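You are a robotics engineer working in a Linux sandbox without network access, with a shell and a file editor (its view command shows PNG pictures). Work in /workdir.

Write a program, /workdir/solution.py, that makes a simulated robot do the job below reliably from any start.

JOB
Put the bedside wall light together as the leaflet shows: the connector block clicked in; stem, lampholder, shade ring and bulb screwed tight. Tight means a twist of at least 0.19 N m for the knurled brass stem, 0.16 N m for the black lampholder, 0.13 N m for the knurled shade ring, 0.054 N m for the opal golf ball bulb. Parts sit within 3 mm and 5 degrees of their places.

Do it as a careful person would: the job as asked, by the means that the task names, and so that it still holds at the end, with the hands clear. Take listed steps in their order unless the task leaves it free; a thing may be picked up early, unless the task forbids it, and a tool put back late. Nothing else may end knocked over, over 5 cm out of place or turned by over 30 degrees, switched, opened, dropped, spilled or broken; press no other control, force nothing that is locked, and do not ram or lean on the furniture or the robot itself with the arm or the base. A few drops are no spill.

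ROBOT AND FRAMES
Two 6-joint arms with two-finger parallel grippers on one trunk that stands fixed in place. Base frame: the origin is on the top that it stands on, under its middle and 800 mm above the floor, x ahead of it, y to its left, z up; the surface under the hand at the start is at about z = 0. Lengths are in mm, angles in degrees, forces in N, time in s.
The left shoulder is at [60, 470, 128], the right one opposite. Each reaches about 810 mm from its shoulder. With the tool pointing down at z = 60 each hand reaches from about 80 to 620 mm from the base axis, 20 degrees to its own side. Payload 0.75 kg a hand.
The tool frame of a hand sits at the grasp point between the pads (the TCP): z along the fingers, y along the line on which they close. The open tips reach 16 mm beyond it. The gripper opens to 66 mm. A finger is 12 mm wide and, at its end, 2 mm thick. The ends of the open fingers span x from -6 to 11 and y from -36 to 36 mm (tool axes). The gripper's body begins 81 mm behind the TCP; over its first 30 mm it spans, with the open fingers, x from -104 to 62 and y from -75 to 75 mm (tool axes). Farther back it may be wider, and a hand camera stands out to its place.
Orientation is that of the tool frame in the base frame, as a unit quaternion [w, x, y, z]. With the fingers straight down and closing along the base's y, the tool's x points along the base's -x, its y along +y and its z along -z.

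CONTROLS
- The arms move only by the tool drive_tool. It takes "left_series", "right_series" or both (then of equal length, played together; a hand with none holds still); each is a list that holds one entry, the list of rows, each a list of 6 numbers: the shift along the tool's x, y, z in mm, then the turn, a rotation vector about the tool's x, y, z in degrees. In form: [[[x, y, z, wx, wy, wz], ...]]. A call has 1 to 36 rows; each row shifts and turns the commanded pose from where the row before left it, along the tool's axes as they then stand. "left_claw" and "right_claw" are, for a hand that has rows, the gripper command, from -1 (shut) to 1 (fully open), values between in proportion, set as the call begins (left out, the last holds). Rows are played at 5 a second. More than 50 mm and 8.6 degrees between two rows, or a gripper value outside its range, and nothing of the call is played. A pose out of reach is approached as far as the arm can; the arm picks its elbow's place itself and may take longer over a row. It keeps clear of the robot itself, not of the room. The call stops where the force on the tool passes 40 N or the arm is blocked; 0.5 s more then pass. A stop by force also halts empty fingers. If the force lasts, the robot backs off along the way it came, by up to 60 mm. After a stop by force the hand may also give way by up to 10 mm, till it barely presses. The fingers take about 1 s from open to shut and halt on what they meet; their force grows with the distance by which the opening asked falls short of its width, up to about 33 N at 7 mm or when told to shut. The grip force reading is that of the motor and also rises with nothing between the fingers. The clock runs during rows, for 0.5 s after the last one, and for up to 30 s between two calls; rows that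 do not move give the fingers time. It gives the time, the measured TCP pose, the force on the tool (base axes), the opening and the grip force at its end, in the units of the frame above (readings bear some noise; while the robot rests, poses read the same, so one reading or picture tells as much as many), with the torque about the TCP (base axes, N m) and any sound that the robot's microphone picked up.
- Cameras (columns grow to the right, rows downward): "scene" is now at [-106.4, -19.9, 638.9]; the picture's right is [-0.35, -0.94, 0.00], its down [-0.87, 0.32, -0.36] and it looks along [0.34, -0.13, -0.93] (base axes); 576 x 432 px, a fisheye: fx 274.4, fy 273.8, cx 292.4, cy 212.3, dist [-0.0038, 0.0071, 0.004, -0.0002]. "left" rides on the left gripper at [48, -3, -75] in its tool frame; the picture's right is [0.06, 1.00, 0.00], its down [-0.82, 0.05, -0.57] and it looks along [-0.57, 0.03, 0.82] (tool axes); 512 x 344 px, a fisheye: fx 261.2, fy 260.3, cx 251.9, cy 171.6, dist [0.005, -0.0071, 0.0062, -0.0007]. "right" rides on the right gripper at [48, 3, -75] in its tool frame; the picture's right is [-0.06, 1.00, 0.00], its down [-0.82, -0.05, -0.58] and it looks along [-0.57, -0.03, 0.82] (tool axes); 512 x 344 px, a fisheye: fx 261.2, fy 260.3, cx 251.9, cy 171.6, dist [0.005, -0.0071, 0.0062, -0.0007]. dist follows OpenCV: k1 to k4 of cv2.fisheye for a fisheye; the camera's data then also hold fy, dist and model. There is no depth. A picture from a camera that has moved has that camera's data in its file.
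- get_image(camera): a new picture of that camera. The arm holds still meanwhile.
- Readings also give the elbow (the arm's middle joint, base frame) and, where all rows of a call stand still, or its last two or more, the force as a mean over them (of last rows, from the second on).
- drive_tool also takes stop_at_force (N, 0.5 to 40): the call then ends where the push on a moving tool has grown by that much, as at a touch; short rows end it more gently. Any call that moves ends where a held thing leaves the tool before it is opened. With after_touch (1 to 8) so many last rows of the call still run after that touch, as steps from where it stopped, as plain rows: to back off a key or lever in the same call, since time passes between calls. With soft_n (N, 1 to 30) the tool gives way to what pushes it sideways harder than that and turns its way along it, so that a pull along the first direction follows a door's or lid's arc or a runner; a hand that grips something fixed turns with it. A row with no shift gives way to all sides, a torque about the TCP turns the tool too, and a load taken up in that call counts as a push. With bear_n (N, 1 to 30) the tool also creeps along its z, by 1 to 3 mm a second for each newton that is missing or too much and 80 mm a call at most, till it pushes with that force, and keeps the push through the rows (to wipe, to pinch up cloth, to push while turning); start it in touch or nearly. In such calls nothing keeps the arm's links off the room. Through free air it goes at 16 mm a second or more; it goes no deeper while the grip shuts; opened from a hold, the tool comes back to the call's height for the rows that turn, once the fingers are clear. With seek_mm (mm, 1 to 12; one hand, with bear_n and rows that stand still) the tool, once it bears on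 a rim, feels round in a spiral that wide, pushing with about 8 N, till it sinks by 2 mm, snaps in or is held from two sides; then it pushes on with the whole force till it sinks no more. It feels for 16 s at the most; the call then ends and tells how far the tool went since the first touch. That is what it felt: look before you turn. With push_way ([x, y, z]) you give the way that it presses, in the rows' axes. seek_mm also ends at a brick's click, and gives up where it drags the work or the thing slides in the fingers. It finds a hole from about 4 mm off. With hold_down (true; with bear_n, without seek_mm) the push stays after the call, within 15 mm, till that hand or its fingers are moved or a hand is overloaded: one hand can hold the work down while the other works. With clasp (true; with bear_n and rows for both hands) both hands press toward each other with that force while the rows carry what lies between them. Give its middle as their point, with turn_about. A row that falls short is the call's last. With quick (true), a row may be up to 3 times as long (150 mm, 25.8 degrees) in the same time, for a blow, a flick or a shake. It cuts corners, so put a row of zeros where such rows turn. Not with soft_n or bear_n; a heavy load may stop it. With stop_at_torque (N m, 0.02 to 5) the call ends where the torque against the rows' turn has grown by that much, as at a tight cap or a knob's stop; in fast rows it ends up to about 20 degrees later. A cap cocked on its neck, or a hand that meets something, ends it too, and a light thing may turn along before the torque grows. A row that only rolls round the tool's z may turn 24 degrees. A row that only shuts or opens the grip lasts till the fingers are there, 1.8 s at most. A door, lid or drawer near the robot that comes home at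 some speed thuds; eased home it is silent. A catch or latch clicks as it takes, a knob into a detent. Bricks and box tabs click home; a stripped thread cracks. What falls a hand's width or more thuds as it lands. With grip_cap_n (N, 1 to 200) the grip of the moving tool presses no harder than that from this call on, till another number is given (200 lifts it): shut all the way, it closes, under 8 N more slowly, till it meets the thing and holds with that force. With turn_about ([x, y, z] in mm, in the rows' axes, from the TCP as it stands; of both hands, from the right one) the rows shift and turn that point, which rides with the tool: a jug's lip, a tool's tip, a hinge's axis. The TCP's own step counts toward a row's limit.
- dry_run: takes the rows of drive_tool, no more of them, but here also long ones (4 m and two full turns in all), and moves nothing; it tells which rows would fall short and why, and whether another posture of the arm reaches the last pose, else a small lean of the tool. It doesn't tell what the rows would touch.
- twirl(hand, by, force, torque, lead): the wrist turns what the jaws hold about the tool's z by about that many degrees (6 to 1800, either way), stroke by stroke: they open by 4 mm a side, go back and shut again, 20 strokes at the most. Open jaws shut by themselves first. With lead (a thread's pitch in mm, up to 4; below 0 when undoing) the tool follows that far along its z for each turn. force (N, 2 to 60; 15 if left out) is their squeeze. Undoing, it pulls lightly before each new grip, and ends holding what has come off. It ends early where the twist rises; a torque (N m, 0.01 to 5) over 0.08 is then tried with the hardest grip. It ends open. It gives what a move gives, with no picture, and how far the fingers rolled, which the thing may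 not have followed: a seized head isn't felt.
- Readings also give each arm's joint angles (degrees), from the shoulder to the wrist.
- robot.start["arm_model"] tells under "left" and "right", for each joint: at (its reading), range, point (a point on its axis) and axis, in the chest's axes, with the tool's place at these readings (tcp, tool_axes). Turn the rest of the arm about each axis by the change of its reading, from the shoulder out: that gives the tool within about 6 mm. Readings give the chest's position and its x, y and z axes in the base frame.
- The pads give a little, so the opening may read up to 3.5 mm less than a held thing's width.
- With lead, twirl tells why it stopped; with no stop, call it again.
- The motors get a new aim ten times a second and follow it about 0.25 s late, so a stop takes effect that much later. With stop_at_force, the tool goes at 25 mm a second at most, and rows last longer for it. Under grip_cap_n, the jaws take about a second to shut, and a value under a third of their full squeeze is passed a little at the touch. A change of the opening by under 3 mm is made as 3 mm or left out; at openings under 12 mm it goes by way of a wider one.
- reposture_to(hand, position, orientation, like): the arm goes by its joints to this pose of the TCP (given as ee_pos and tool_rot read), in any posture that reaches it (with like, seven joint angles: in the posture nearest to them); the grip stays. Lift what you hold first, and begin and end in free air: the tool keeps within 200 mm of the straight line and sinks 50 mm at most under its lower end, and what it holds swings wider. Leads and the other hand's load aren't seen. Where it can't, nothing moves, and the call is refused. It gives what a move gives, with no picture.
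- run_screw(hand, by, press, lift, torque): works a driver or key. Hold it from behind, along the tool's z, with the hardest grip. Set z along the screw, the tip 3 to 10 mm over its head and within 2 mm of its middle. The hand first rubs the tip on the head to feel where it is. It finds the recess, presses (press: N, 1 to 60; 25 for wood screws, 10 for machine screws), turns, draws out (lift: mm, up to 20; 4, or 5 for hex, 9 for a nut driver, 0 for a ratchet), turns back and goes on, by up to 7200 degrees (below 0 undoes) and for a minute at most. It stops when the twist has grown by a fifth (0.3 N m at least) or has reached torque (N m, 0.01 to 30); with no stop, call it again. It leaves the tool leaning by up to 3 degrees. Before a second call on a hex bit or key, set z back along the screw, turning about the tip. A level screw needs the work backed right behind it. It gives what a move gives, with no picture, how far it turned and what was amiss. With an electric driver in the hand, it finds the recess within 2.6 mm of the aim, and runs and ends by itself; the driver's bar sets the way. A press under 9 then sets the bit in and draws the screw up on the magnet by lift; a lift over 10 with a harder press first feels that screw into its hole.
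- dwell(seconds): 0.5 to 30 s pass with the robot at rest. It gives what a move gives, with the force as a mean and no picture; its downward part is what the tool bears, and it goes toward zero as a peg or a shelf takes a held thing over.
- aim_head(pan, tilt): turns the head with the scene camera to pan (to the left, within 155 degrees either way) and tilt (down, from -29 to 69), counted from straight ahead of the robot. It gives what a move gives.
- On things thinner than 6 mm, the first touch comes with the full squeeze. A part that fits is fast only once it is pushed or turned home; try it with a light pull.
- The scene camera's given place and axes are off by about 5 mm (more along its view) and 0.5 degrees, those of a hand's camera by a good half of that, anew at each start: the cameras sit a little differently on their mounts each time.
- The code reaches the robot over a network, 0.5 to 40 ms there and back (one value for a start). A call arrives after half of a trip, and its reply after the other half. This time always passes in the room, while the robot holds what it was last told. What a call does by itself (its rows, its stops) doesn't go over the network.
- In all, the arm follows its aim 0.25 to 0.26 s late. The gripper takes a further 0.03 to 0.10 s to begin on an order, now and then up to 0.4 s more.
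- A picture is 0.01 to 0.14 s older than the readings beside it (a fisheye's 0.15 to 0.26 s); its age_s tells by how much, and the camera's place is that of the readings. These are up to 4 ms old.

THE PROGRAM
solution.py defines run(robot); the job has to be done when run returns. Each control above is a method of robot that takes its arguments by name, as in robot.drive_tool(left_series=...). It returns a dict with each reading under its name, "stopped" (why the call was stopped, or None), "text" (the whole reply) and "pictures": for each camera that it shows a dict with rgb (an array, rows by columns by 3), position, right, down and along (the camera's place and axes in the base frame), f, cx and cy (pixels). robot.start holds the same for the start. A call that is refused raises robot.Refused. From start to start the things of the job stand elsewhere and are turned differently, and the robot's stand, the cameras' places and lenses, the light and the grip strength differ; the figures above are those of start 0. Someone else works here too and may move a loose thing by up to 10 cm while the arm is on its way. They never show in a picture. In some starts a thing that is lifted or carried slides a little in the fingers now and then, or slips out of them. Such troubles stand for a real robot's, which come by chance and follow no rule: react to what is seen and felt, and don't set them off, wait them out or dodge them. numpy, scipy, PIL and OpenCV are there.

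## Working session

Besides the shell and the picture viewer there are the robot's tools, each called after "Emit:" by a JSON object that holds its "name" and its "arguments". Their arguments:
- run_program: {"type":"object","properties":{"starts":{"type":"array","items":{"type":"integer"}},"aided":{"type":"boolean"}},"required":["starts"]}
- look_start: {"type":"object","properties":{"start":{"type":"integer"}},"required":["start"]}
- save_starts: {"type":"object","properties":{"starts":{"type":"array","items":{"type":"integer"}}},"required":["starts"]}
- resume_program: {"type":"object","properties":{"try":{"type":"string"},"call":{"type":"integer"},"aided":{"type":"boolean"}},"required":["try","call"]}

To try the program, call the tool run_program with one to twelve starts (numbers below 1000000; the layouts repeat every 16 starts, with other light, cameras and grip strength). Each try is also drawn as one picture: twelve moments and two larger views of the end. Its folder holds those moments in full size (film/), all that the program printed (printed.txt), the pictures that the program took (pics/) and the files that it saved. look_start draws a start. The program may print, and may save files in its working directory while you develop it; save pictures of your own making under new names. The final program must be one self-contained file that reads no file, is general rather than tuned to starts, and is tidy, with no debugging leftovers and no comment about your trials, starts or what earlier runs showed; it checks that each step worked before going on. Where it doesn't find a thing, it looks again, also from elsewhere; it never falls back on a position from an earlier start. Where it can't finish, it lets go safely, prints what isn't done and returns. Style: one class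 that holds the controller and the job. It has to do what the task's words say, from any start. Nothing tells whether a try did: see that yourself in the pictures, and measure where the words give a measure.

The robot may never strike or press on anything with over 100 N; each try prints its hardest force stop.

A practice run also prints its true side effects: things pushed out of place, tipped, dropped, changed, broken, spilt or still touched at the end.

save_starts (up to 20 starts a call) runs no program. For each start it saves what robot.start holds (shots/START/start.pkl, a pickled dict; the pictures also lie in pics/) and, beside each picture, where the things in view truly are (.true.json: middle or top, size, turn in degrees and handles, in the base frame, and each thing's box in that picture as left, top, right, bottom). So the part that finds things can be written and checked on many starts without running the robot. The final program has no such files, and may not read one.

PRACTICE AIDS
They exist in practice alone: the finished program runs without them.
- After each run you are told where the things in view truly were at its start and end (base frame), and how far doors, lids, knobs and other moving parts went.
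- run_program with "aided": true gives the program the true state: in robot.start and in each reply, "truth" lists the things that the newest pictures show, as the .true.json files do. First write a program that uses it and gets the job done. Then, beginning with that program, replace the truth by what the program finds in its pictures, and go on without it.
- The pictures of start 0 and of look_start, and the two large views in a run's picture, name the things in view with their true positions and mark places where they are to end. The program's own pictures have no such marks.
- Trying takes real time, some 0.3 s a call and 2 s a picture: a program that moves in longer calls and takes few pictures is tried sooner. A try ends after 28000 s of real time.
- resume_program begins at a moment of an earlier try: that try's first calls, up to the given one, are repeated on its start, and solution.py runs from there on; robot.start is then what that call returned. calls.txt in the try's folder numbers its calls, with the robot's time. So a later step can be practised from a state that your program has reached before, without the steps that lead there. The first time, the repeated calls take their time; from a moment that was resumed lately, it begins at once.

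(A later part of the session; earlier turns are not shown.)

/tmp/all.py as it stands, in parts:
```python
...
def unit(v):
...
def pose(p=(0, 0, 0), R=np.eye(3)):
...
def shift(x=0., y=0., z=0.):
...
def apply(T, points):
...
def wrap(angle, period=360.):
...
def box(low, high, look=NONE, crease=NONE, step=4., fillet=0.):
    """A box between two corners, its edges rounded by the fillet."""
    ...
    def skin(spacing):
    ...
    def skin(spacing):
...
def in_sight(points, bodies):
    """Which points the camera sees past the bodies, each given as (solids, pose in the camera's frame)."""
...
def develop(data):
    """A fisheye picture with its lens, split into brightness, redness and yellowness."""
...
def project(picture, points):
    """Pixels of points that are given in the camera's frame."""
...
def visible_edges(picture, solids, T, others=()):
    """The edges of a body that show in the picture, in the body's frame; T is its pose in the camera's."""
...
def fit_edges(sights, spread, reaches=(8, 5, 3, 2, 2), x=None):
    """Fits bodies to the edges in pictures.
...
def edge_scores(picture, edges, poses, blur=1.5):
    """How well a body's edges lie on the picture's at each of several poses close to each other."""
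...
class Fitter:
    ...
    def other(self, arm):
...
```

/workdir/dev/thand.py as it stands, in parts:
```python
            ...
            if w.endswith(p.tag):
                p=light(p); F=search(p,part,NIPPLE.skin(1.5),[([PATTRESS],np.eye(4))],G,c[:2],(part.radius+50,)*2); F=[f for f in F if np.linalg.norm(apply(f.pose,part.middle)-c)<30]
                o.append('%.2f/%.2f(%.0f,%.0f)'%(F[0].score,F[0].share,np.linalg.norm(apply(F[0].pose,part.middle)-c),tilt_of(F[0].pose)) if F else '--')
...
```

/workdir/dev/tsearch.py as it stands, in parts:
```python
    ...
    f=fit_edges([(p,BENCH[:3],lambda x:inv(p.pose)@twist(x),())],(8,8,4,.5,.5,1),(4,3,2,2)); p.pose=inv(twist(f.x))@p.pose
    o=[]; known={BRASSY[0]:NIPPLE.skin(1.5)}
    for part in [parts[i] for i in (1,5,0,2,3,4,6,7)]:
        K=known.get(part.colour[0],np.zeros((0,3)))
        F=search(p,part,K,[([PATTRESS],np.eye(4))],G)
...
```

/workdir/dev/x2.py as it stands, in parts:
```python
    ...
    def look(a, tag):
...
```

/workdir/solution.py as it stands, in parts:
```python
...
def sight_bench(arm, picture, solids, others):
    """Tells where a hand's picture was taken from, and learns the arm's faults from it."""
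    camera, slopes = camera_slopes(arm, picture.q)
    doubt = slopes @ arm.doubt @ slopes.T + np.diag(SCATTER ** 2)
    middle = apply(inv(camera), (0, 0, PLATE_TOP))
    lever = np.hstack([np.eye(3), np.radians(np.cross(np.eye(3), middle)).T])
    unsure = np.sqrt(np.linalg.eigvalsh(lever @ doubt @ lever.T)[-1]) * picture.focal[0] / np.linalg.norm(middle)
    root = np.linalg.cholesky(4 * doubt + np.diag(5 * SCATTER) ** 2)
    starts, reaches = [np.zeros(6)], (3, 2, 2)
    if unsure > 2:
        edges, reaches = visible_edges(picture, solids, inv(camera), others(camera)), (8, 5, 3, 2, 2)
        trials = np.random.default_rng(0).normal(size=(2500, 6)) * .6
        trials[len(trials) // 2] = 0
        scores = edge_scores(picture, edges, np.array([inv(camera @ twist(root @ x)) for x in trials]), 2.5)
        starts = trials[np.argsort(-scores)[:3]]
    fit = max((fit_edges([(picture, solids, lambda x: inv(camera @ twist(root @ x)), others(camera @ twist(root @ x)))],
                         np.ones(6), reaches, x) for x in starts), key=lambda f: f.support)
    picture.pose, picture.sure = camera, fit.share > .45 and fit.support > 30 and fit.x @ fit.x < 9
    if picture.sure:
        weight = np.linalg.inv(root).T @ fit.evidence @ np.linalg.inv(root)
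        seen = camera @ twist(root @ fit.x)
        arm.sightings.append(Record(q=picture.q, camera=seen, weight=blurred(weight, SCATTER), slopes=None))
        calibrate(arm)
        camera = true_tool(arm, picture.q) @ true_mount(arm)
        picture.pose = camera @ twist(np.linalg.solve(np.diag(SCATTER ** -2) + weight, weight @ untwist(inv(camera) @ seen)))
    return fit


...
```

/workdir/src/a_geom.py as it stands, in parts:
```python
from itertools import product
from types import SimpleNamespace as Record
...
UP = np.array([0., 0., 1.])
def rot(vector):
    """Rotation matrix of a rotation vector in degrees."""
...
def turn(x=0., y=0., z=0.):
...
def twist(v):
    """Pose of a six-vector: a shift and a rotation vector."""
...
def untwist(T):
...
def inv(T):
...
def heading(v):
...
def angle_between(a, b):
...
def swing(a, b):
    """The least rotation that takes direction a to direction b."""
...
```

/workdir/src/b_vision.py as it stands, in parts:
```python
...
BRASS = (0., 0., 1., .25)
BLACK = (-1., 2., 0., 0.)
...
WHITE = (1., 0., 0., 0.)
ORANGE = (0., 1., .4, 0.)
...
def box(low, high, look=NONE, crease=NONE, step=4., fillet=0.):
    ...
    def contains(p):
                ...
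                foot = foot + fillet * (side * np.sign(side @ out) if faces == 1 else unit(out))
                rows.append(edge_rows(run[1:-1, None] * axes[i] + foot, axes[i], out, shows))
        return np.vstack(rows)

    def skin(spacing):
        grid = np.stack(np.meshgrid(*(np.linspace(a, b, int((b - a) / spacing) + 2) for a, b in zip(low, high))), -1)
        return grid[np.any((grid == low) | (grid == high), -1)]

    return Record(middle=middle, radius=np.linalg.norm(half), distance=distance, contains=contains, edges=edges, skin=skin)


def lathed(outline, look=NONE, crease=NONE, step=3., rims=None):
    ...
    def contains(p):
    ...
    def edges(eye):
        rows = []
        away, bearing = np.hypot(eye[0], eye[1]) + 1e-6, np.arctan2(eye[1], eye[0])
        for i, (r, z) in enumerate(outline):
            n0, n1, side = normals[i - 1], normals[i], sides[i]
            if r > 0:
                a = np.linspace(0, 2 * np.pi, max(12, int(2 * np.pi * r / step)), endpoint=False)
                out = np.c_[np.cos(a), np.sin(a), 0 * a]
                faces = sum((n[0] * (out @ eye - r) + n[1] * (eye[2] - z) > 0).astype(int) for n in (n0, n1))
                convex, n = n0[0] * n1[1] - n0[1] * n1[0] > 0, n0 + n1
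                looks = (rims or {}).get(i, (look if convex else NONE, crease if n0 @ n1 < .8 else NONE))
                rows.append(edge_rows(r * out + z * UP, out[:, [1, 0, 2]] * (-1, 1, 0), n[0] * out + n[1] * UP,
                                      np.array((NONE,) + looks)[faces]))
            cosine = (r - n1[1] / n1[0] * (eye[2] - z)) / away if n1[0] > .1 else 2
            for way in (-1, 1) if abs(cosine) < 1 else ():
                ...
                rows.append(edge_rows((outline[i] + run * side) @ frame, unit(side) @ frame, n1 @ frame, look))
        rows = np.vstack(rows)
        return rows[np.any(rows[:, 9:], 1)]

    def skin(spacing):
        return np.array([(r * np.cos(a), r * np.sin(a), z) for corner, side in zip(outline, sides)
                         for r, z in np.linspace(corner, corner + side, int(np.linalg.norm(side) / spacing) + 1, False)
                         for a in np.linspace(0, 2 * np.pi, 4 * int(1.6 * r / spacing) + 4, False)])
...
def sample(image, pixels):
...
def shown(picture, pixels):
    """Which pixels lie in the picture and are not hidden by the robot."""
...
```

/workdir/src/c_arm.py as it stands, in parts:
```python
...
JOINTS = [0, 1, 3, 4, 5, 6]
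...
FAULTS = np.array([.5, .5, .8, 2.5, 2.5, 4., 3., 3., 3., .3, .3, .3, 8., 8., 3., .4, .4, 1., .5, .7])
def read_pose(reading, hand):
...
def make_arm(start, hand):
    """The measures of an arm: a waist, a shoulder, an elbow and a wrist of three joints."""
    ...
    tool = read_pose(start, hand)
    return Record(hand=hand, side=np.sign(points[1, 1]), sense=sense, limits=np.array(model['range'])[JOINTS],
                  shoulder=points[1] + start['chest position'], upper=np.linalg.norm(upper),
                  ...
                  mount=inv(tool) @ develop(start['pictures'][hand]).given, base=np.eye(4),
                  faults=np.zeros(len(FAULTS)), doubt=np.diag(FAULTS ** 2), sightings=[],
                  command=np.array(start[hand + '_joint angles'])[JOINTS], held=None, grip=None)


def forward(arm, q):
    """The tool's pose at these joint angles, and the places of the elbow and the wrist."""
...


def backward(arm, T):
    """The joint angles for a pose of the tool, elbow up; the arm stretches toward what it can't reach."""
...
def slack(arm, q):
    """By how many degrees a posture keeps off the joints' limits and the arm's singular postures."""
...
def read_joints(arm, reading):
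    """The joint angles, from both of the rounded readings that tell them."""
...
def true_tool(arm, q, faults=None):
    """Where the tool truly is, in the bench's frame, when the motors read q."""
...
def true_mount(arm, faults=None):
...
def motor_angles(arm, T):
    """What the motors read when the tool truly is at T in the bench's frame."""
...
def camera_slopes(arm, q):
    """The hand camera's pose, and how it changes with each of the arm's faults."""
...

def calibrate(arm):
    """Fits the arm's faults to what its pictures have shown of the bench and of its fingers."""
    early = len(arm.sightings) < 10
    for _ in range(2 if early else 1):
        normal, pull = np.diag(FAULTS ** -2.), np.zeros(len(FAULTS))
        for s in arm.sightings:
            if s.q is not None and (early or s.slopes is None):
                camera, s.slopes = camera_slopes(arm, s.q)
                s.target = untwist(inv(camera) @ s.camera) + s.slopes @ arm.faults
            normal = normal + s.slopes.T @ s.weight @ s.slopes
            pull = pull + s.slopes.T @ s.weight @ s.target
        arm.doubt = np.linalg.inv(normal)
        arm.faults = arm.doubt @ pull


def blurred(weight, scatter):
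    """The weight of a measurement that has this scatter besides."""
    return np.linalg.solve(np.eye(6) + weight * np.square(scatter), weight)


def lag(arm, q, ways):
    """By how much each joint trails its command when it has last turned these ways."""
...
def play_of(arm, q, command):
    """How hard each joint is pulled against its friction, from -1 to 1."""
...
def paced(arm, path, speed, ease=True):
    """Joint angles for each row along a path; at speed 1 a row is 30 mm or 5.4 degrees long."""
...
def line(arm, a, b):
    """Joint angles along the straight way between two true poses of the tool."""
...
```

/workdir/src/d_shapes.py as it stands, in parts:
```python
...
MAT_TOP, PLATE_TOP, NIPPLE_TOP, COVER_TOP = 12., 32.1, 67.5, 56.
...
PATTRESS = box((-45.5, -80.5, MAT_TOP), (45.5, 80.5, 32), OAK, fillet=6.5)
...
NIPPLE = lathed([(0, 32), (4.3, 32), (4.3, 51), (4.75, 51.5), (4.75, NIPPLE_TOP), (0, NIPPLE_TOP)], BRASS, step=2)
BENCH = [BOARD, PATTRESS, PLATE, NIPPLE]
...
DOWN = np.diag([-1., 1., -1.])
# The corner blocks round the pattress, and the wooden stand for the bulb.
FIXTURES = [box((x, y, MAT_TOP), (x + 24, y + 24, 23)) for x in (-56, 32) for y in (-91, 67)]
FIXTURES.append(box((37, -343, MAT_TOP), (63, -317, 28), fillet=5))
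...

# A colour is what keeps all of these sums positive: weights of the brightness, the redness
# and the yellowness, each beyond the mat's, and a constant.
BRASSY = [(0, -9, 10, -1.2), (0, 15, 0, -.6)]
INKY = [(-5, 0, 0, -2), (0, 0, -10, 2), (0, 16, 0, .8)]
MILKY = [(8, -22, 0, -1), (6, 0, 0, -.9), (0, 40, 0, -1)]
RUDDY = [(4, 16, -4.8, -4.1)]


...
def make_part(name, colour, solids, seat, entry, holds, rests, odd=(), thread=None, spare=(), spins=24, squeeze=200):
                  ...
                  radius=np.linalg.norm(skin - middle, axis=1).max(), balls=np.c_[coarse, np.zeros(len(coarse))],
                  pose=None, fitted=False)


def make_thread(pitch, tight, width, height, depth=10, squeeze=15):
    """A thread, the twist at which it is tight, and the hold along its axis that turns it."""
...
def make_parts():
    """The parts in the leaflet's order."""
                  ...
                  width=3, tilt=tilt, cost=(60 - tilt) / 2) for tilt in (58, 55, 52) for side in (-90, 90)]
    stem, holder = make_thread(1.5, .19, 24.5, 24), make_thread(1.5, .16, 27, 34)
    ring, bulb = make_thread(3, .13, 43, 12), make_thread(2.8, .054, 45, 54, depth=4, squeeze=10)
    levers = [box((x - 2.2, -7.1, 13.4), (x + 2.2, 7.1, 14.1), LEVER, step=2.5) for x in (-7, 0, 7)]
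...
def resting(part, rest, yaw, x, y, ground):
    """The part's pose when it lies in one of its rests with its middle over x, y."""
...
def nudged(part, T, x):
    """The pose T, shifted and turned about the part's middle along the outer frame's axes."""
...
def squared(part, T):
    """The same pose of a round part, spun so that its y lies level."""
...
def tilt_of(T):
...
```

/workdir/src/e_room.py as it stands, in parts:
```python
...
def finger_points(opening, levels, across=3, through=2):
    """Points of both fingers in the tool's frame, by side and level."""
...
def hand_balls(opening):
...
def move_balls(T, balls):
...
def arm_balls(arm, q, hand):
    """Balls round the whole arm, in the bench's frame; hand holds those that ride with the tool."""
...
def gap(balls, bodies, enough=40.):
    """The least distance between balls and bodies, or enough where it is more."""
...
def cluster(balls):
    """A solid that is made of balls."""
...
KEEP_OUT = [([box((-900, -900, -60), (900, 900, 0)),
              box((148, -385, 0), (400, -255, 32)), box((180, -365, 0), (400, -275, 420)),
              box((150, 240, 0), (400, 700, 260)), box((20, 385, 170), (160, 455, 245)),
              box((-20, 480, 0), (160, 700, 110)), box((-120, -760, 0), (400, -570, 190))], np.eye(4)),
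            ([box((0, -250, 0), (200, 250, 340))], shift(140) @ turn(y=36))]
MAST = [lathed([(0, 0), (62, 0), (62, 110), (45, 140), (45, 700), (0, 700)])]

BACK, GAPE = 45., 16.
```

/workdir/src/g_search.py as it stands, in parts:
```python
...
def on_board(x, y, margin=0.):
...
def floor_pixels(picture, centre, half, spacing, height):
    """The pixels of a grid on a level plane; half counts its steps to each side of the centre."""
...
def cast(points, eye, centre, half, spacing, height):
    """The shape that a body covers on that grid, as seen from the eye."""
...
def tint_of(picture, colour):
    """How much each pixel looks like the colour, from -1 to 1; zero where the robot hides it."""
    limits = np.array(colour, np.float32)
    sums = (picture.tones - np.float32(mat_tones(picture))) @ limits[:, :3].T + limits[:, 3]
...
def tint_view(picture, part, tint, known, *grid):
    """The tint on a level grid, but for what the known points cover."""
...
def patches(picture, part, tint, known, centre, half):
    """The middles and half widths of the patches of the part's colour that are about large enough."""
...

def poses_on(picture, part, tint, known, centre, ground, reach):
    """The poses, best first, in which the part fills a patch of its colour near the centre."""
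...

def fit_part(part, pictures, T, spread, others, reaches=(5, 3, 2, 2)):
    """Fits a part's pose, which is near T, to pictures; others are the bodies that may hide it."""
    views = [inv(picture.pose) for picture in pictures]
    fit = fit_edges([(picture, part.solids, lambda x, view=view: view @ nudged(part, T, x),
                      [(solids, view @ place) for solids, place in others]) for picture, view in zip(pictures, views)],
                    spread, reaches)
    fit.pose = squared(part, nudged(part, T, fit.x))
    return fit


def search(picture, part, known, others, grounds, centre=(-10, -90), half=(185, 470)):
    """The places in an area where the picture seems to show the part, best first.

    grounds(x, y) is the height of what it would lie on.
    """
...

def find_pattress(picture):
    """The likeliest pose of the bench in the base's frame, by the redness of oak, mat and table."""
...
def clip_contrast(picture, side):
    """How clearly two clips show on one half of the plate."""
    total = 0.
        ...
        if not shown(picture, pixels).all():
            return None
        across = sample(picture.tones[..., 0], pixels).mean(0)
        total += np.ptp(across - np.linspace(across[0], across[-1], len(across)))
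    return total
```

View /tmp/a.png

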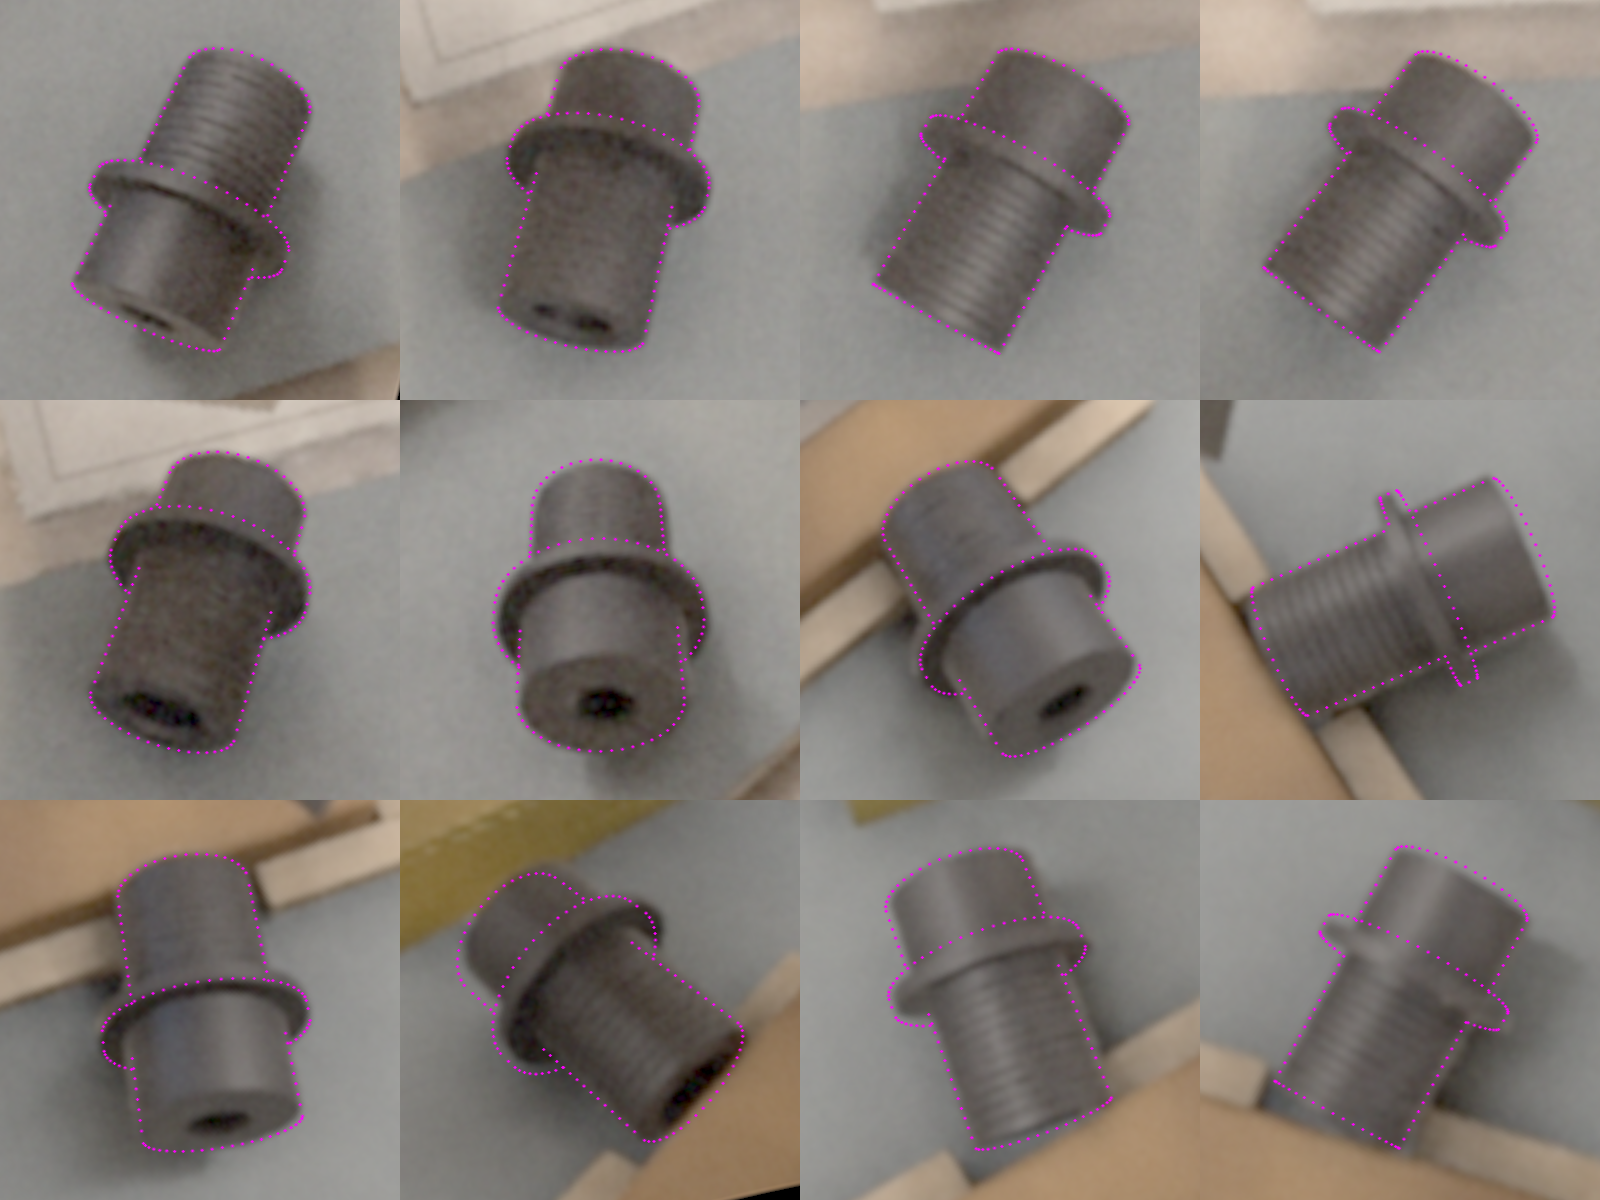

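```bash
cd /workdir && python3 - <<'E'
p='src/b_vision.py'; s=open(p).read()
s=s.replace('''        rows = np.vstack(rows)
        return rows[np.any(rows[:, 9:], 1)]
''','''        rows = np.vstack(rows)
        rows = rows[np.any(rows[:, 9:], 1)]
        beside = rows[:, :3] + .8 * unit(rows[:, 6:9])
        behind = beside[:, None] + unit(beside - eye)[:, None] * np.arange(1, 45, 1.5)[:, None]
        return rows[~(np.all(rows[:, 9:] == look, 1) & contains(behind).any(1))]
''')
s=s.replace("distance=distance, contains=contains, edges=edges, skin=skin)","distance=distance, contains=contains, edges=edges, skin=skin)")
open(p,'w').write(s)
p='src/d_shapes.py'; s=open(p).read()
s=s.replace("""# A colour is what keeps all of these sums positive: weights of the brightness, the redness
# and the yellowness, each beyond the mat's, and a constant.
BRASSY = [(0, -9, 10, -1.2), (0, 15, 0, -.6)]
INKY = [(-5, 0, 0, -2), (0, 0, -10, 2), (0, 16, 0, .8)]
MILKY = [(8, -22, 0, -1), (6, 0, 0, -.9), (0, 40, 0, -1)]
RUDDY = [(4, 16, -4.8, -4.1)]
""","""# A colour has the look of its outline, and limits: sums that it keeps positive, with weights
# for the brightness, the redness and the yellowness beyond the mat's, and a constant.
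BRASSY = Record(look=BRASS, limits=[(0, -9, 10, -1.2), (0, 15, 0, -.6)])
INKY = Record(look=BLACK, limits=[(-5, 0, 0, -2), (0, 0, -10, 2), (0, 16, 0, .8)])
MILKY = Record(look=WHITE, limits=[(8, -22, 0, -.7), (6, 0, 0, -.6), (0, 40, 0, -1)])
RUDDY = Record(look=ORANGE, limits=[(4, 16, -4.8, -4.1)])
""")
open(p,'w').write(s)
p='src/g_search.py'; s=open(p).read()
s=s.replace("limits = np.array(colour, np.float32)","limits = np.array(colour.limits, np.float32)")
a=s.index("def poses_on"); b=s.index("def fit_part")
s=s[:a]+'''def slopes_of(image):
    return np.dstack(np.gradient(cv2.GaussianBlur(image, (0, 0), 1.2)))


def poses_on(picture, part, tint, known, centre, ground, reach):
    """The poses near the centre, best first, in which the part fills a patch of its colour to its outline."""
    spacing, height, eye = np.clip(part.radius / 20, 1.2, 3), ground + 12, picture.pose[:3, 3]
    half, steps = int((1.6 * part.radius + 6) / spacing), int(reach / spacing)
    grid = centre, [half + steps] * 2, spacing, height
    view, pixels = np.maximum(tint_view(picture, part, tint, known, *grid), -.4), floor_pixels(picture, *grid)
    slopes = slopes_of(sample(picture.tones, pixels) @ np.float32(part.colour.look[:3]))
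    slopes *= (shown(picture, pixels) / (np.linalg.norm(slopes, axis=-1) + .015))[..., None]
    found = []
    for rest in part.rests + part.odd:
        yaws = range(0, 360, 15) if any(rest) else range(0, 180, 6)
        for yaw in [0] if part.round and rest[1] % 180 == 0 else yaws:
            T = resting(part, rest, yaw, *centre, ground)
            body = np.float32(cast(apply(T, part.skin), eye, centre, [half] * 2, spacing, height))
            rim, outline = cv2.dilate(body, None, iterations=int(5 / spacing) + 1) - body, slopes_of(body)
            fills = (cv2.matchTemplate(view, body / (body.sum() + 1), cv2.TM_CCORR)
                     - cv2.matchTemplate(np.maximum(view, 0), rim / (rim.sum() + 1), cv2.TM_CCORR))
            outline /= np.linalg.norm(outline, axis=-1).sum() + 1
            scores = .35 * fills + .65 * cv2.matchTemplate(slopes, outline, cv2.TM_CCORR)
            at = np.array(np.unravel_index(np.argmax(scores), scores.shape))
            found.append(Record(score=scores.max(), rest=rest, yaw=yaw, pose=shift(*(at - steps) * spacing) @ T))
    return sorted(found, key=lambda f: -f.score)


'''+s[b:]
a=s.index("def search"); b=s.index("def find_pattress")
s=s[:a]+'''def search(picture, part, known, others, grounds, near=None):
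    """The places where the picture seems to show the part, best first: anywhere, or near a point.

    known holds points of other things of its colour, others are the bodies that may hide
    it, and grounds(x, y) is the height of what it would lie on.
    """
    tint, eye, found = tint_of(picture, part.colour), picture.pose[:3, 3], []
    if near is None:
        places = patches(picture, part, tint, known, (-10, -90), (185, 470))
    else:
        places = patches(picture, part, tint, known, near[:2], [part.radius + 110] * 2)
        places = [(near, part.radius)] + [place for place in places if np.linalg.norm(place[0] - near) > 25]
    for point, extent in places:
        for ground in (COVER_TOP, PLATE_TOP, MAT_TOP, 0):
            middle = (eye + (point - eye) * (eye[2] - ground - 12) / (eye[2] - point[2]))[:2]
            if grounds(*middle) >= ground:
                break
        close = np.linalg.norm(eye - point) < 400
        guesses, fits = poses_on(picture, part, tint, known, middle, ground, 14 + max(0, extent - part.radius / 2)), []
        for guess in guesses:
            taken = [f.guess for f in fits if f.guess.rest == guess.rest]
            if guess.score > max(.2, guesses[0].score - .2) and len(taken) < 3 \\
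                    and all(abs(wrap(guess.yaw - other.yaw, 360 if part.round else 180)) > 40 for other in taken):
                spread = (5, 5, 5, 7, 7, 10) if close else (4, 4, 1, 2, 2, 10)
                fit = fit_part(part, [picture], guess.pose, spread, others, (6, 4, 3, 2) if close else (2, 1.5))
                fit.guess, fit.score = guess, (fit.share + guess.score) / 2
                fit.score -= (guess.rest in part.odd) * (.04 if close else .25)
                fits.append(fit)
        found += sorted(fits, key=lambda f: -f.score)[:1]
    return sorted(found, key=lambda f: -f.score)


'''+s[b:]
open(p,'w').write(s)
import re
p='dev/thand.py'; s=open(p).read(); s=s.replace(",c[:2],(part.radius+50,)*2)",",c+(6,-5,0))"); open(p,'w').write(s)
p='dev/tsearch.py'; s=open(p).read(); s=s.replace("BRASSY[0]","BRASSY.look").replace("colour[0]","colour.look"); open(p,'w').write(s)
E
python3 dev/thand.py; python3 dev/tsearch.py
```

```text
 block 0 3s 0.91/0.98(1,0) 0.90/0.98(1,1) 0.90/0.99(1,0) 0.64/0.71(3,15) 0.64/0.75(2,1) 0.89/0.96(1,0)
 cover 0 1s 0.87/0.95(0,0) 0.86/0.96(1,0) 0.83/0.97(1,0) 0.79/0.85(0,0) 0.78/0.77(1,0) 0.84/0.84(1,0)
stem 90 2s 0.85/0.85(3,94)[0.60] 0.82/0.78(2,94)[0.59] 0.83/0.81(1,94)[0.57] 0.81/0.80(1,86)[0.55] 0.80/0.78(2,88)[0.57] 0.82/0.82(2,86)[0.54]
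cup 0 4s 0.88/0.85(1,4)[0.38] 0.79/0.70(0,1)[0.47] 0.90/0.91(1,0)[0.33] 0.85/0.83(1,2)[0.51] 0.84/0.79(1,0)[0.46] 0.83/0.79(1,0)[0.51]
holder 102 9s 0.73/0.72(1,102)[0.45] 0.85/0.91(1,102)[0.43] 0.85/0.92(1,102)[0.48] 0.86/0.91(1,102)[0.43] 0.84/0.90(1,101)[0.51] 0.82/0.84(1,102)[0.53]
shade 0 0s 0.79/0.99(0,0) 0.80/0.99(1,0) 0.71/0.99(1,0) 0.84/0.99(1,0) 0.73/0.81(1,0) 0.74/0.99(1,0)
e ring 0 8s 0.78/0.81(1,1)[0.78] 0.79/0.84(1,1)[0.75] 0.77/0.80(1,3)[0.81] 0.55/0.36(5,6)[0.58] 0.81/0.87(2,1)[0.43] 0.88/0.91(2,0)[0.56]
bulb 75 6s 0.74/0.78(1,69) 0.75/0.89(1,75) 0.67/0.88(2,74) 0.68/0.84(1,73) 0.72/0.78(2,75) 0.72/0.89(1,76)
 block 0 4s 0.84/0.95(1,1) 0.84/0.94(2,2) 0.86/0.97(3,6) 0.86/0.95(1,0) 0.86/0.94(1,1) 0.86/0.95(1,2)
 cover 0 1s 0.81/0.95(19,1) 0.80/0.87(1,1) 0.73/0.78(1,1) 0.81/0.93(1,1) 0.76/0.71(1,0) 0.66/0.78(3,8)
stem 0 3s 0.72/0.69(0,1)[0.32] 0.78/0.82(2,1)[0.37] 0.71/0.75(3,1)[0.33] 0.84/0.88(0,1)[0.48] 0.79/0.79(1,1)[0.66] 0.87/0.92(2,4)[0.67]
cup 0 2s 0.89/0.88(0,1)[0.34] 0.85/0.85(0,0)[] 0.82/0.77(0,0)[0.40] 0.73/0.61(1,10)[0.43] 0.80/0.74(1,0)[0.46] 0.83/0.81(1,1)[0.45]
holder 103 8s 0.48/0.37(4,99)[0.43] 0.65/0.67(1,101)[0.41] 0.59/0.59(1,96)[0.43] 0.69/0.76(1,102)[0.43] 0.75/0.85(1,101)[0.56] 0.62/0.68(4,102)[0.48]
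shade 0 0s 0.73/0.99(1,0) 0.77/0.99(1,0) 0.78/0.99(0,0) 0.79/0.99(1,0) 0.71/0.78(1,0) 0.58/0.65(1,1)
e ring 0 6s 0.57/0.43(10,9)[0.48] 0.80/0.82(1,1)[0.81] 0.77/0.84(1,1)[0.84] 0.73/0.80(1,1)[0.46] 0.81/0.88(0,0)[0.62] 0.85/0.89(1,0)[]
bulb 95 5s 0.82/0.94(1,95) 0.89/0.95(0,96) 0.79/0.96(1,96) 0.74/0.95(1,95) 0.74/0.86(0,96) 0.83/0.92(0,94)
0 5.3 over 0.84(1,0)/-- hade 0.74(0,0)/0.38 lock 0.69(1,0)/-- stem 0.80(0,90)/0.45 cup 0.70(1,0)/0.49 lder 0.84(1,102)/0.56 ring 0.76(1,0)/0.63 bulb 0.78(1,92)/0.49
1 3.7 over 0.77(1,0)/-- hade 0.74(1,0)/-- lock 0.63(1,0)/-- stem 0.64(3,90)/0.48 cup 0.73(1,0)/0.40 lder 0.79(1,102)/0.62 ring 0.76(1,0)/0.59 bulb 0.72(18,60)/--
2 5.7 over 0.84(1,0)/-- hade 0.73(1,0)/0.17 lock 0.68(0,0)/0.24 stem 0.72(1,90)/0.48 cup 0.73(1,0)/0.56 lder 0.91(1,102)/0.57 ring 0.78(1,0)/0.61 bulb 0.69(3,60)/0.42
3 4.9 over 0.85(1,0)/-- hade 0.74(1,0)/0.17 lock 0.66(1,0)/-- stem 0.68(0,90)/0.49 cup 0.64(1,0)/0.52 lder 0.83(1,102)/0.62 ring 0.78(1,0)/0.51 bulb 0.79(13,60)/0.44
4 5.6 over 0.83(1,0)/-- hade 0.74(1,0)/-- lock 0.63(1,0)/-- stem 0.76(1,0)/0.50 cup 0.77(1,0)/0.33 lder 0.80(1,102)/0.75 ring 0.81(1,0)/0.55 bulb 0.80(3,92)/0.61
5 5.0 over 0.80(1,0)/-- hade 0.74(0,0)/0.20 lock 0.69(2,0)/-- stem 0.66(4,90)/0.49 cup 0.71(2,0)/0.38 lder 0.91(1,102)/0.72 ring 0.79(2,0)/0.56 bulb --/0.43
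6 5.1 over 0.83(1,0)/-- hade 0.73(1,0)/0.21 lock 0.65(1,0)/-- stem 0.71(0,90)/0.50 cup 0.73(2,0)/0.34 lder 0.86(1,102)/0.60 ring 0.72(0,30)/0.55 bulb 0.76(16,73)/0.51
7 5.0 over 0.81(1,0)/-- hade 0.75(0,0)/0.23 lock 0.67(1,0)/0.25 stem 0.78(2,90)/0.57 cup 0.75(1,0)/0.31 lder 0.84(0,102)/0.50 ring --/0.53 bulb 0.79(4,60)/0.56
8 4.6 over 0.88(1,0)/-- hade 0.68(1,0)/0.23 lock 0.63(2,0)/-- stem 0.73(2,90)/0.52 cup 0.72(1,0)/0.55 lder 0.90(1,102)/0.68 ring 0.79(2,0)/0.57 bulb 0.66(10,60)/0.50
9 4.8 over 0.81(1,0)/-- hade 0.74(0,0)/0.20 lock 0.64(1,0)/-- stem 0.80(2,90)/0.45 cup 0.71(2,0)/0.57 lder 0.84(0,102)/0.76 ring 0.80(2,0)/0.58 bulb 0.74(3,73)/0.51
10 4.4 over 0.80(1,0)/-- hade 0.74(1,0)/0.20 lock 0.65(1,0)/-- stem 0.69(2,90)/0.49 cup 0.68(4,0)/0.35 lder 0.91(2,102)/0.69 ring 0.81(2,0)/0.55 bulb 0.66(3,92)/0.48
11 5.8 over 0.84(1,0)/-- hade 0.74(1,0)/-- lock 0.60(2,0)/-- stem 0.71(2,90)/0.53 cup 0.73(1,0)/0.28 lder 0.85(1,102)/0.68 ring 0.79(2,0)/0.58 bulb 0.68(12,60)/0.44
12 5.6 over 0.85(1,0)/-- hade 0.75(0,0)/0.23 lock 0.66(1,0)/-- stem 0.81(0,90)/0.57 cup 0.79(1,0)/0.50 lder 0.85(1,102)/0.73 ring 0.78(1,0)/0.54 bulb 0.82(10,60)/0.50
13 5.0 over 0.83(0,0)/-- hade 0.74(0,0)/0.21 lock 0.67(1,0)/-- stem 0.82(1,90)/0.45 cup 0.72(2,0)/0.36 lder 0.81(1,102)/0.75 ring 0.78(2,0)/0.58 bulb --/0.48
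14 4.9 over 0.79(0,0)/-- hade 0.74(1,0)/0.27 lock 0.66(2,0)/-- stem 0.75(1,90)/0.47 cup 0.73(2,0)/0.47 lder 0.80(0,102)/0.72 ring 0.78(1,0)/0.58 bulb 0.68(11,60)/0.49
```

```bash
cd /workdir && python3 - <<'E'
p='src/d_shapes.py'; s=open(p).read()
s=s.replace("FIXTURES = [box((x, y, MAT_TOP), (x + 24, y + 24, 23)) for x in (-56, 32) for y in (-91, 67)]","FIXTURES = [box((x, y, MAT_TOP), (x + 37, y + 37, 23)) for x in (-56, 19) for y in (-91, 54)]")
s=s.replace("def make_thread(pitch, tight, width, height, depth=10, squeeze=15):","def make_thread(pitch, tight, width, height, squeeze, depth=10):")
s=s.replace("make_thread(1.5, .19, 24.5, 24), make_thread(1.5, .16, 27, 34)","make_thread(1.5, .19, 24.5, 24, 15), make_thread(1.5, .16, 27, 36, 14)")
s=s.replace("make_thread(3, .13, 43, 12), make_thread(2.8, .054, 45, 54, depth=4, squeeze=10)","make_thread(3, .13, 43, 12, 8), make_thread(2.8, .054, 45, 54, 4, depth=4)")
s=s.replace("pose=None, fitted=False)","pose=None, leads=[], fitted=False)")
open(p,'w').write(s)

p='src/c_arm.py'; s=open(p).read()
s=s.replace("faults=np.zeros(len(FAULTS)), doubt=np.diag(FAULTS ** 2), sightings=[],","faults=0 * FAULTS, doubt=np.diag(FAULTS ** 2), prior=(0 * FAULTS, np.diag(FAULTS ** -2)),\n                  sightings=[], sighted=False, parked=False,")
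a=s.index("def calibrate"); b=s.index("def blurred")
s=s[:a]+'''def calibrate(arm):
    """Fits the arm's faults to what its pictures have shown of the lamp."""
    for _ in range(2):
        normal, pull = arm.prior[1], arm.prior[1] @ arm.prior[0]
        for sighting in arm.sightings:
            camera, slopes = camera_slopes(arm, sighting.q)
            normal = normal + slopes.T @ sighting.weight @ slopes
            pull = pull + slopes.T @ sighting.weight @ (untwist(inv(camera) @ sighting.camera) + slopes @ arm.faults)
        arm.doubt = np.linalg.inv(normal)
        arm.faults = arm.doubt @ pull


def loosen(arm, by):
    """Allows for the lamp having been pushed by some millimetres since the arm last saw it."""
    play = np.zeros(len(FAULTS))
    play[[12, 13, 17]] = by, by, .4 * by
    arm.doubt = arm.doubt + np.diag(play ** 2)
    arm.prior, arm.sightings, arm.sighted = (arm.faults, np.linalg.inv(arm.doubt)), [], False


'''+s[b:]
open(p,'w').write(s)

p='src/g_search.py'; s=open(p).read()
a=s.index("def fit_part"); b=s.index("def search")
s=s[:a]+'''def fit_part(part, pictures, T, spread, others, reaches=(5, 3, 2, 2)):
    """Fits a part's pose, which is near T, to pictures; others are the bodies that may hide it."""
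    def sight(i, picture):
        view, slip = inv(picture.pose), slice(6 + 3 * i, 9 + 3 * i)
        return (picture, part.solids, lambda x: view @ shift(*x[slip]) @ nudged(part, T, x),
                [(solids, view @ place) for solids, place in others])

    slips = [.4] * 3 * len(pictures) if len(pictures) > 1 else []
    fit = fit_edges([sight(*numbered) for numbered in enumerate(pictures)], np.r_[spread, slips], reaches)
    fit.pose = nudged(part, T, fit.x)
    return fit


'''+s[b:]
open(p,'w').write(s)
E
cat > src/f_sight.py <<'E'


# ------------------------------------------------------------ hand cameras

SCATTER = np.array([.25, .25, .25, .07, .07, .07])


def hide_fingers(picture, mount, opening, border=7):
    points = finger_points(opening, np.arange(16, -90, -6.), 2, 4)
    picture.hidden[:] = 0
    for finger in np.rint(project(picture, apply(inv(mount), points))).astype(np.int32):
        for a, b in zip(finger, finger[1:]):
            cv2.fillConvexPoly(picture.hidden, cv2.convexHull(np.vstack([a, b])), 1)
    picture.hidden = cv2.dilate(picture.hidden, cv2.getStructuringElement(cv2.MORPH_ELLIPSE, (2 * border + 1,) * 2))


def hide_balls(picture, balls):
    centres = apply(inv(picture.pose), balls[:, :3])
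    radii = picture.focal[0] * (1.3 * balls[:, 3] + 12) / np.linalg.norm(centres, axis=1)
    for (u, v), radius in zip(project(picture, centres), radii):
        cv2.circle(picture.hidden, (int(u), int(v)), int(radius), 1, -1)


def sight_lamp(arm, picture, solids, others):
    """Tells where a hand's picture was taken from, and learns the arm's faults from it."""
    camera, slopes = camera_slopes(arm, picture.q)
    doubt = slopes @ arm.doubt @ slopes.T + np.diag(SCATTER ** 2)
    middle = apply(inv(camera), (0, 0, PLATE_TOP))
    lever = np.hstack([np.eye(3), np.radians(np.cross(np.eye(3), middle)).T])
    unsure = np.sqrt(np.linalg.eigvalsh(lever @ doubt @ lever.T)[-1]) * picture.focal[0] / np.linalg.norm(middle)
    root = np.linalg.cholesky(4 * doubt + np.diag(5 * SCATTER) ** 2)

    def sight(x):
        view = inv(camera @ twist(root @ x))
        return picture, solids, lambda x: inv(camera @ twist(root @ x)), [(body, view @ T) for body, T in others]

    picture.pose, starts, reaches = camera, [np.zeros(6)], (3, 2, 2)
    edges = visible_edges(picture, solids, inv(camera), sight(starts[0])[3])
    if len(edges) < 35 or np.linalg.norm(middle) > 330:
        return
    if unsure > 2:
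        trials, reaches = np.random.default_rng(0).normal(size=(2500, 6)) * .6, (6, 4, 3, 2, 2)
        trials[len(trials) // 2] = 0
        scores = edge_scores(picture, edges, np.array([inv(camera @ twist(root @ x)) for x in trials]), 2.5)
        starts = trials[np.argsort(-scores)[:3]]
    fit = max((fit_edges([sight(x)], np.ones(6), reaches, x) for x in starts), key=lambda f: f.support)
    if fit.share > .5 and fit.support > 25 and fit.x @ fit.x < 9:
        weight = np.linalg.inv(root).T @ fit.evidence @ np.linalg.inv(root)
        seen = camera @ twist(root @ fit.x)
        arm.sightings.append(Record(q=picture.q, camera=seen, weight=blurred(weight, SCATTER)))
        calibrate(arm)
        arm.sighted = np.all(np.diag(arm.doubt - np.linalg.inv(arm.prior[1]))[12:14] < -.5) or arm.sighted
        camera = true_tool(arm, picture.q) @ true_mount(arm)
        miss = np.linalg.solve(np.diag(SCATTER ** -2) + weight, weight @ untwist(inv(camera) @ seen))
        picture.pose = camera @ twist(miss)
    return fit
E
cat > src/m_motion.py <<'E'


def demand(condition, trouble):
    """Breaks off the present step unless the condition holds."""
    if not condition:
        raise RuntimeError(trouble)


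class Fitter:
    """Puts the wall light together."""

    def __init__(self, robot):
        self.robot = robot
        self.arms = [make_arm(robot.start, hand) for hand in ('left', 'right')]
        self.parts = make_parts()
        self.scenery, self.landmarks, self.sounds = [], BENCH, []
        self.note(robot.start)

    # -------------------------------------------------------------- motion

    def note(self, reply):
        self.reply = reply
        self.sounds.append(str(reply.get('heard', '')))
        for arm in self.arms:
            arm.q = read_joints(arm, reply)
            arm.opening, arm.force = reply[arm.hand + '_opening'], np.array(reply[arm.hand + '_wrist_force'])
            arm.twist = -np.dot(reply[arm.hand + '_moment'], read_pose(reply, arm.hand)[:3, 2])

    def send(self, arm, commands, opening=None, **options):
        """Plays commands for the joints as rows for the tool; tells whether all were played."""
        arm.parked = False
        for first in range(0, len(commands), 36):
            aims = [forward(arm, q)[0] for q in [arm.command] + commands[first:first + 36]]
            call = {arm.hand + '_series': [[untwist(inv(a) @ b).tolist() for a, b in zip(aims, aims[1:])]]}
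            if opening is not None:
                call[arm.hand + '_claw'] = float(np.clip(opening / 33 - 1, -1, 1))
            self.note(self.robot.drive_tool(**call, **options))
            if self.reply['stopped']:
                arm.command = arm.q.copy()
                return False
            arm.command = commands[first:first + 36][-1]
        return True

    def follow(self, arm, path, speed=1., still=1, free=True, **options):
        """Leads the joints along a path of angles, commanding each ahead by its lag."""
        ways, here, commands = play_of(arm, arm.q, arm.command), arm.q, []
        for q in paced(arm, [arm.q] + list(path), speed):
            ways = np.clip(ways + (q - here) / .04, -1, 1)
            last, ahead, here = (commands or [arm.command])[-1], q - lag(arm, q, ways), q
            commands += paced(arm, [last, ahead], 1.55, ease=False)
        done = self.send(arm, commands + commands[-1:] * still, **options)
        if done and free:
            ways = np.where(np.abs(ways) == 1, ways, play_of(arm, arm.q, arm.command))
            arm.command = arm.command + .7 * (arm.q - lag(arm, arm.q, ways) - arm.command)
        return done

    def tool(self, arm):
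        return true_tool(arm, arm.q)

    def other(self, arm):
        return self.arms[arm is self.arms[0]]

    def bodies(self, but=None):
        return [(part.solids, part.pose) for part in self.parts if part.pose is not None and part is not but]

    def obstacles(self, arm, but=None):
        return self.scenery + self.bodies(but) + [(MAST, arm.base)]

    def clearance(self, arm, path, bodies, hand):
        return gap(np.vstack([arm_balls(arm, q, hand) for q in path]), bodies)

    def route(self, arm, goal):
        """A free path to the goal: the straight one, or else one over higher or nearer places."""
        hand, other = hand_balls(arm.opening), self.other(arm)
        bodies = self.obstacles(arm, arm.held) + [([cluster(arm_balls(other, other.q, hand_balls(66)[::3]))], np.eye(4))]
        if arm.held:
            hand = np.vstack([hand, move_balls(arm.grip, arm.held.balls)])
        ends = [arm.q, goal]
        wanted = min(12, self.clearance(arm, ends, bodies, hand) - 1.5)

        def raised(q, height):
            lifted = motor_angles(arm, shift(z=height) @ true_tool(arm, q))
            return lifted if slack(arm, lifted) > -5 and abs(lifted - q).max() < 90 else q - (0, height / 8, 0, 0, 0, 0)

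        def level(height):
            return [raised(q, max(0, height - true_tool(arm, q)[2, 3])) for q in ends]

        vias = [[]] + [level(height) for height in (90, 120, 160, 200, 250, 290)]
        vias += [[a, mix * arm.home + (1 - mix) * (a + b) / 2, b] for mix in (.3, .6, 1) for a, b in vias[1::2]]
        found = []
        for via in vias:
            found.append((self.clearance(arm, paced(arm, [arm.q] + via + [goal], .6, ease=False), bodies, hand), via))
            if found[-1][0] > wanted:
                break
        room, via = max(found, key=lambda f: f[0])
        demand(room > min(wanted, 4) - 2, 'the arm has no free way')
        return via + [goal]

    def travel(self, arm, goal):
        self.park(self.other(arm))
        demand(self.follow(arm, self.route(arm, goal), .8 if arm.held else 1.3), 'the arm was stopped on its way')

    def park(self, arm):
        if not arm.parked:
            demand(self.follow(arm, self.route(arm, arm.home), 1.4), 'the arm was stopped on its way back')
            arm.parked = True

    def slide(self, arm, goal, speed=.3, **options):
        """Moves the tool straight to a pose."""
        path = line(arm, self.tool(arm), goal)
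        demand(slack(arm, path[-1]) > -4 and np.abs(np.diff([arm.q] + path, axis=0)).max() < 30, 'out of reach')
        return self.follow(arm, path, speed, **options)

    def settle(self, arm, goal, within=.7, tries=6, point=(0, 0, 0)):
        """Corrects the tool's pose till a point that rides with it is where the goal has it."""
        for _ in range(tries):
            miss = apply(self.tool(arm), point) - apply(goal, point)
            if np.linalg.norm(miss * (1, 1, .5)) < within and angle_between(self.tool(arm)[:3, 0], goal[:3, 0]) < 1.5:
                break
            demand(self.slide(arm, goal, .4), 'the hand met something')

    def spread(self, arm, opening):
        self.send(arm, [arm.command] * 4, opening, grip_cap_n=200)

    def shut(self, arm, squeeze):
        self.send(arm, [arm.command] * (8 if squeeze >= 8 else 14), 0, grip_cap_n=squeeze)
E
cat > src/n_look.py <<'E'

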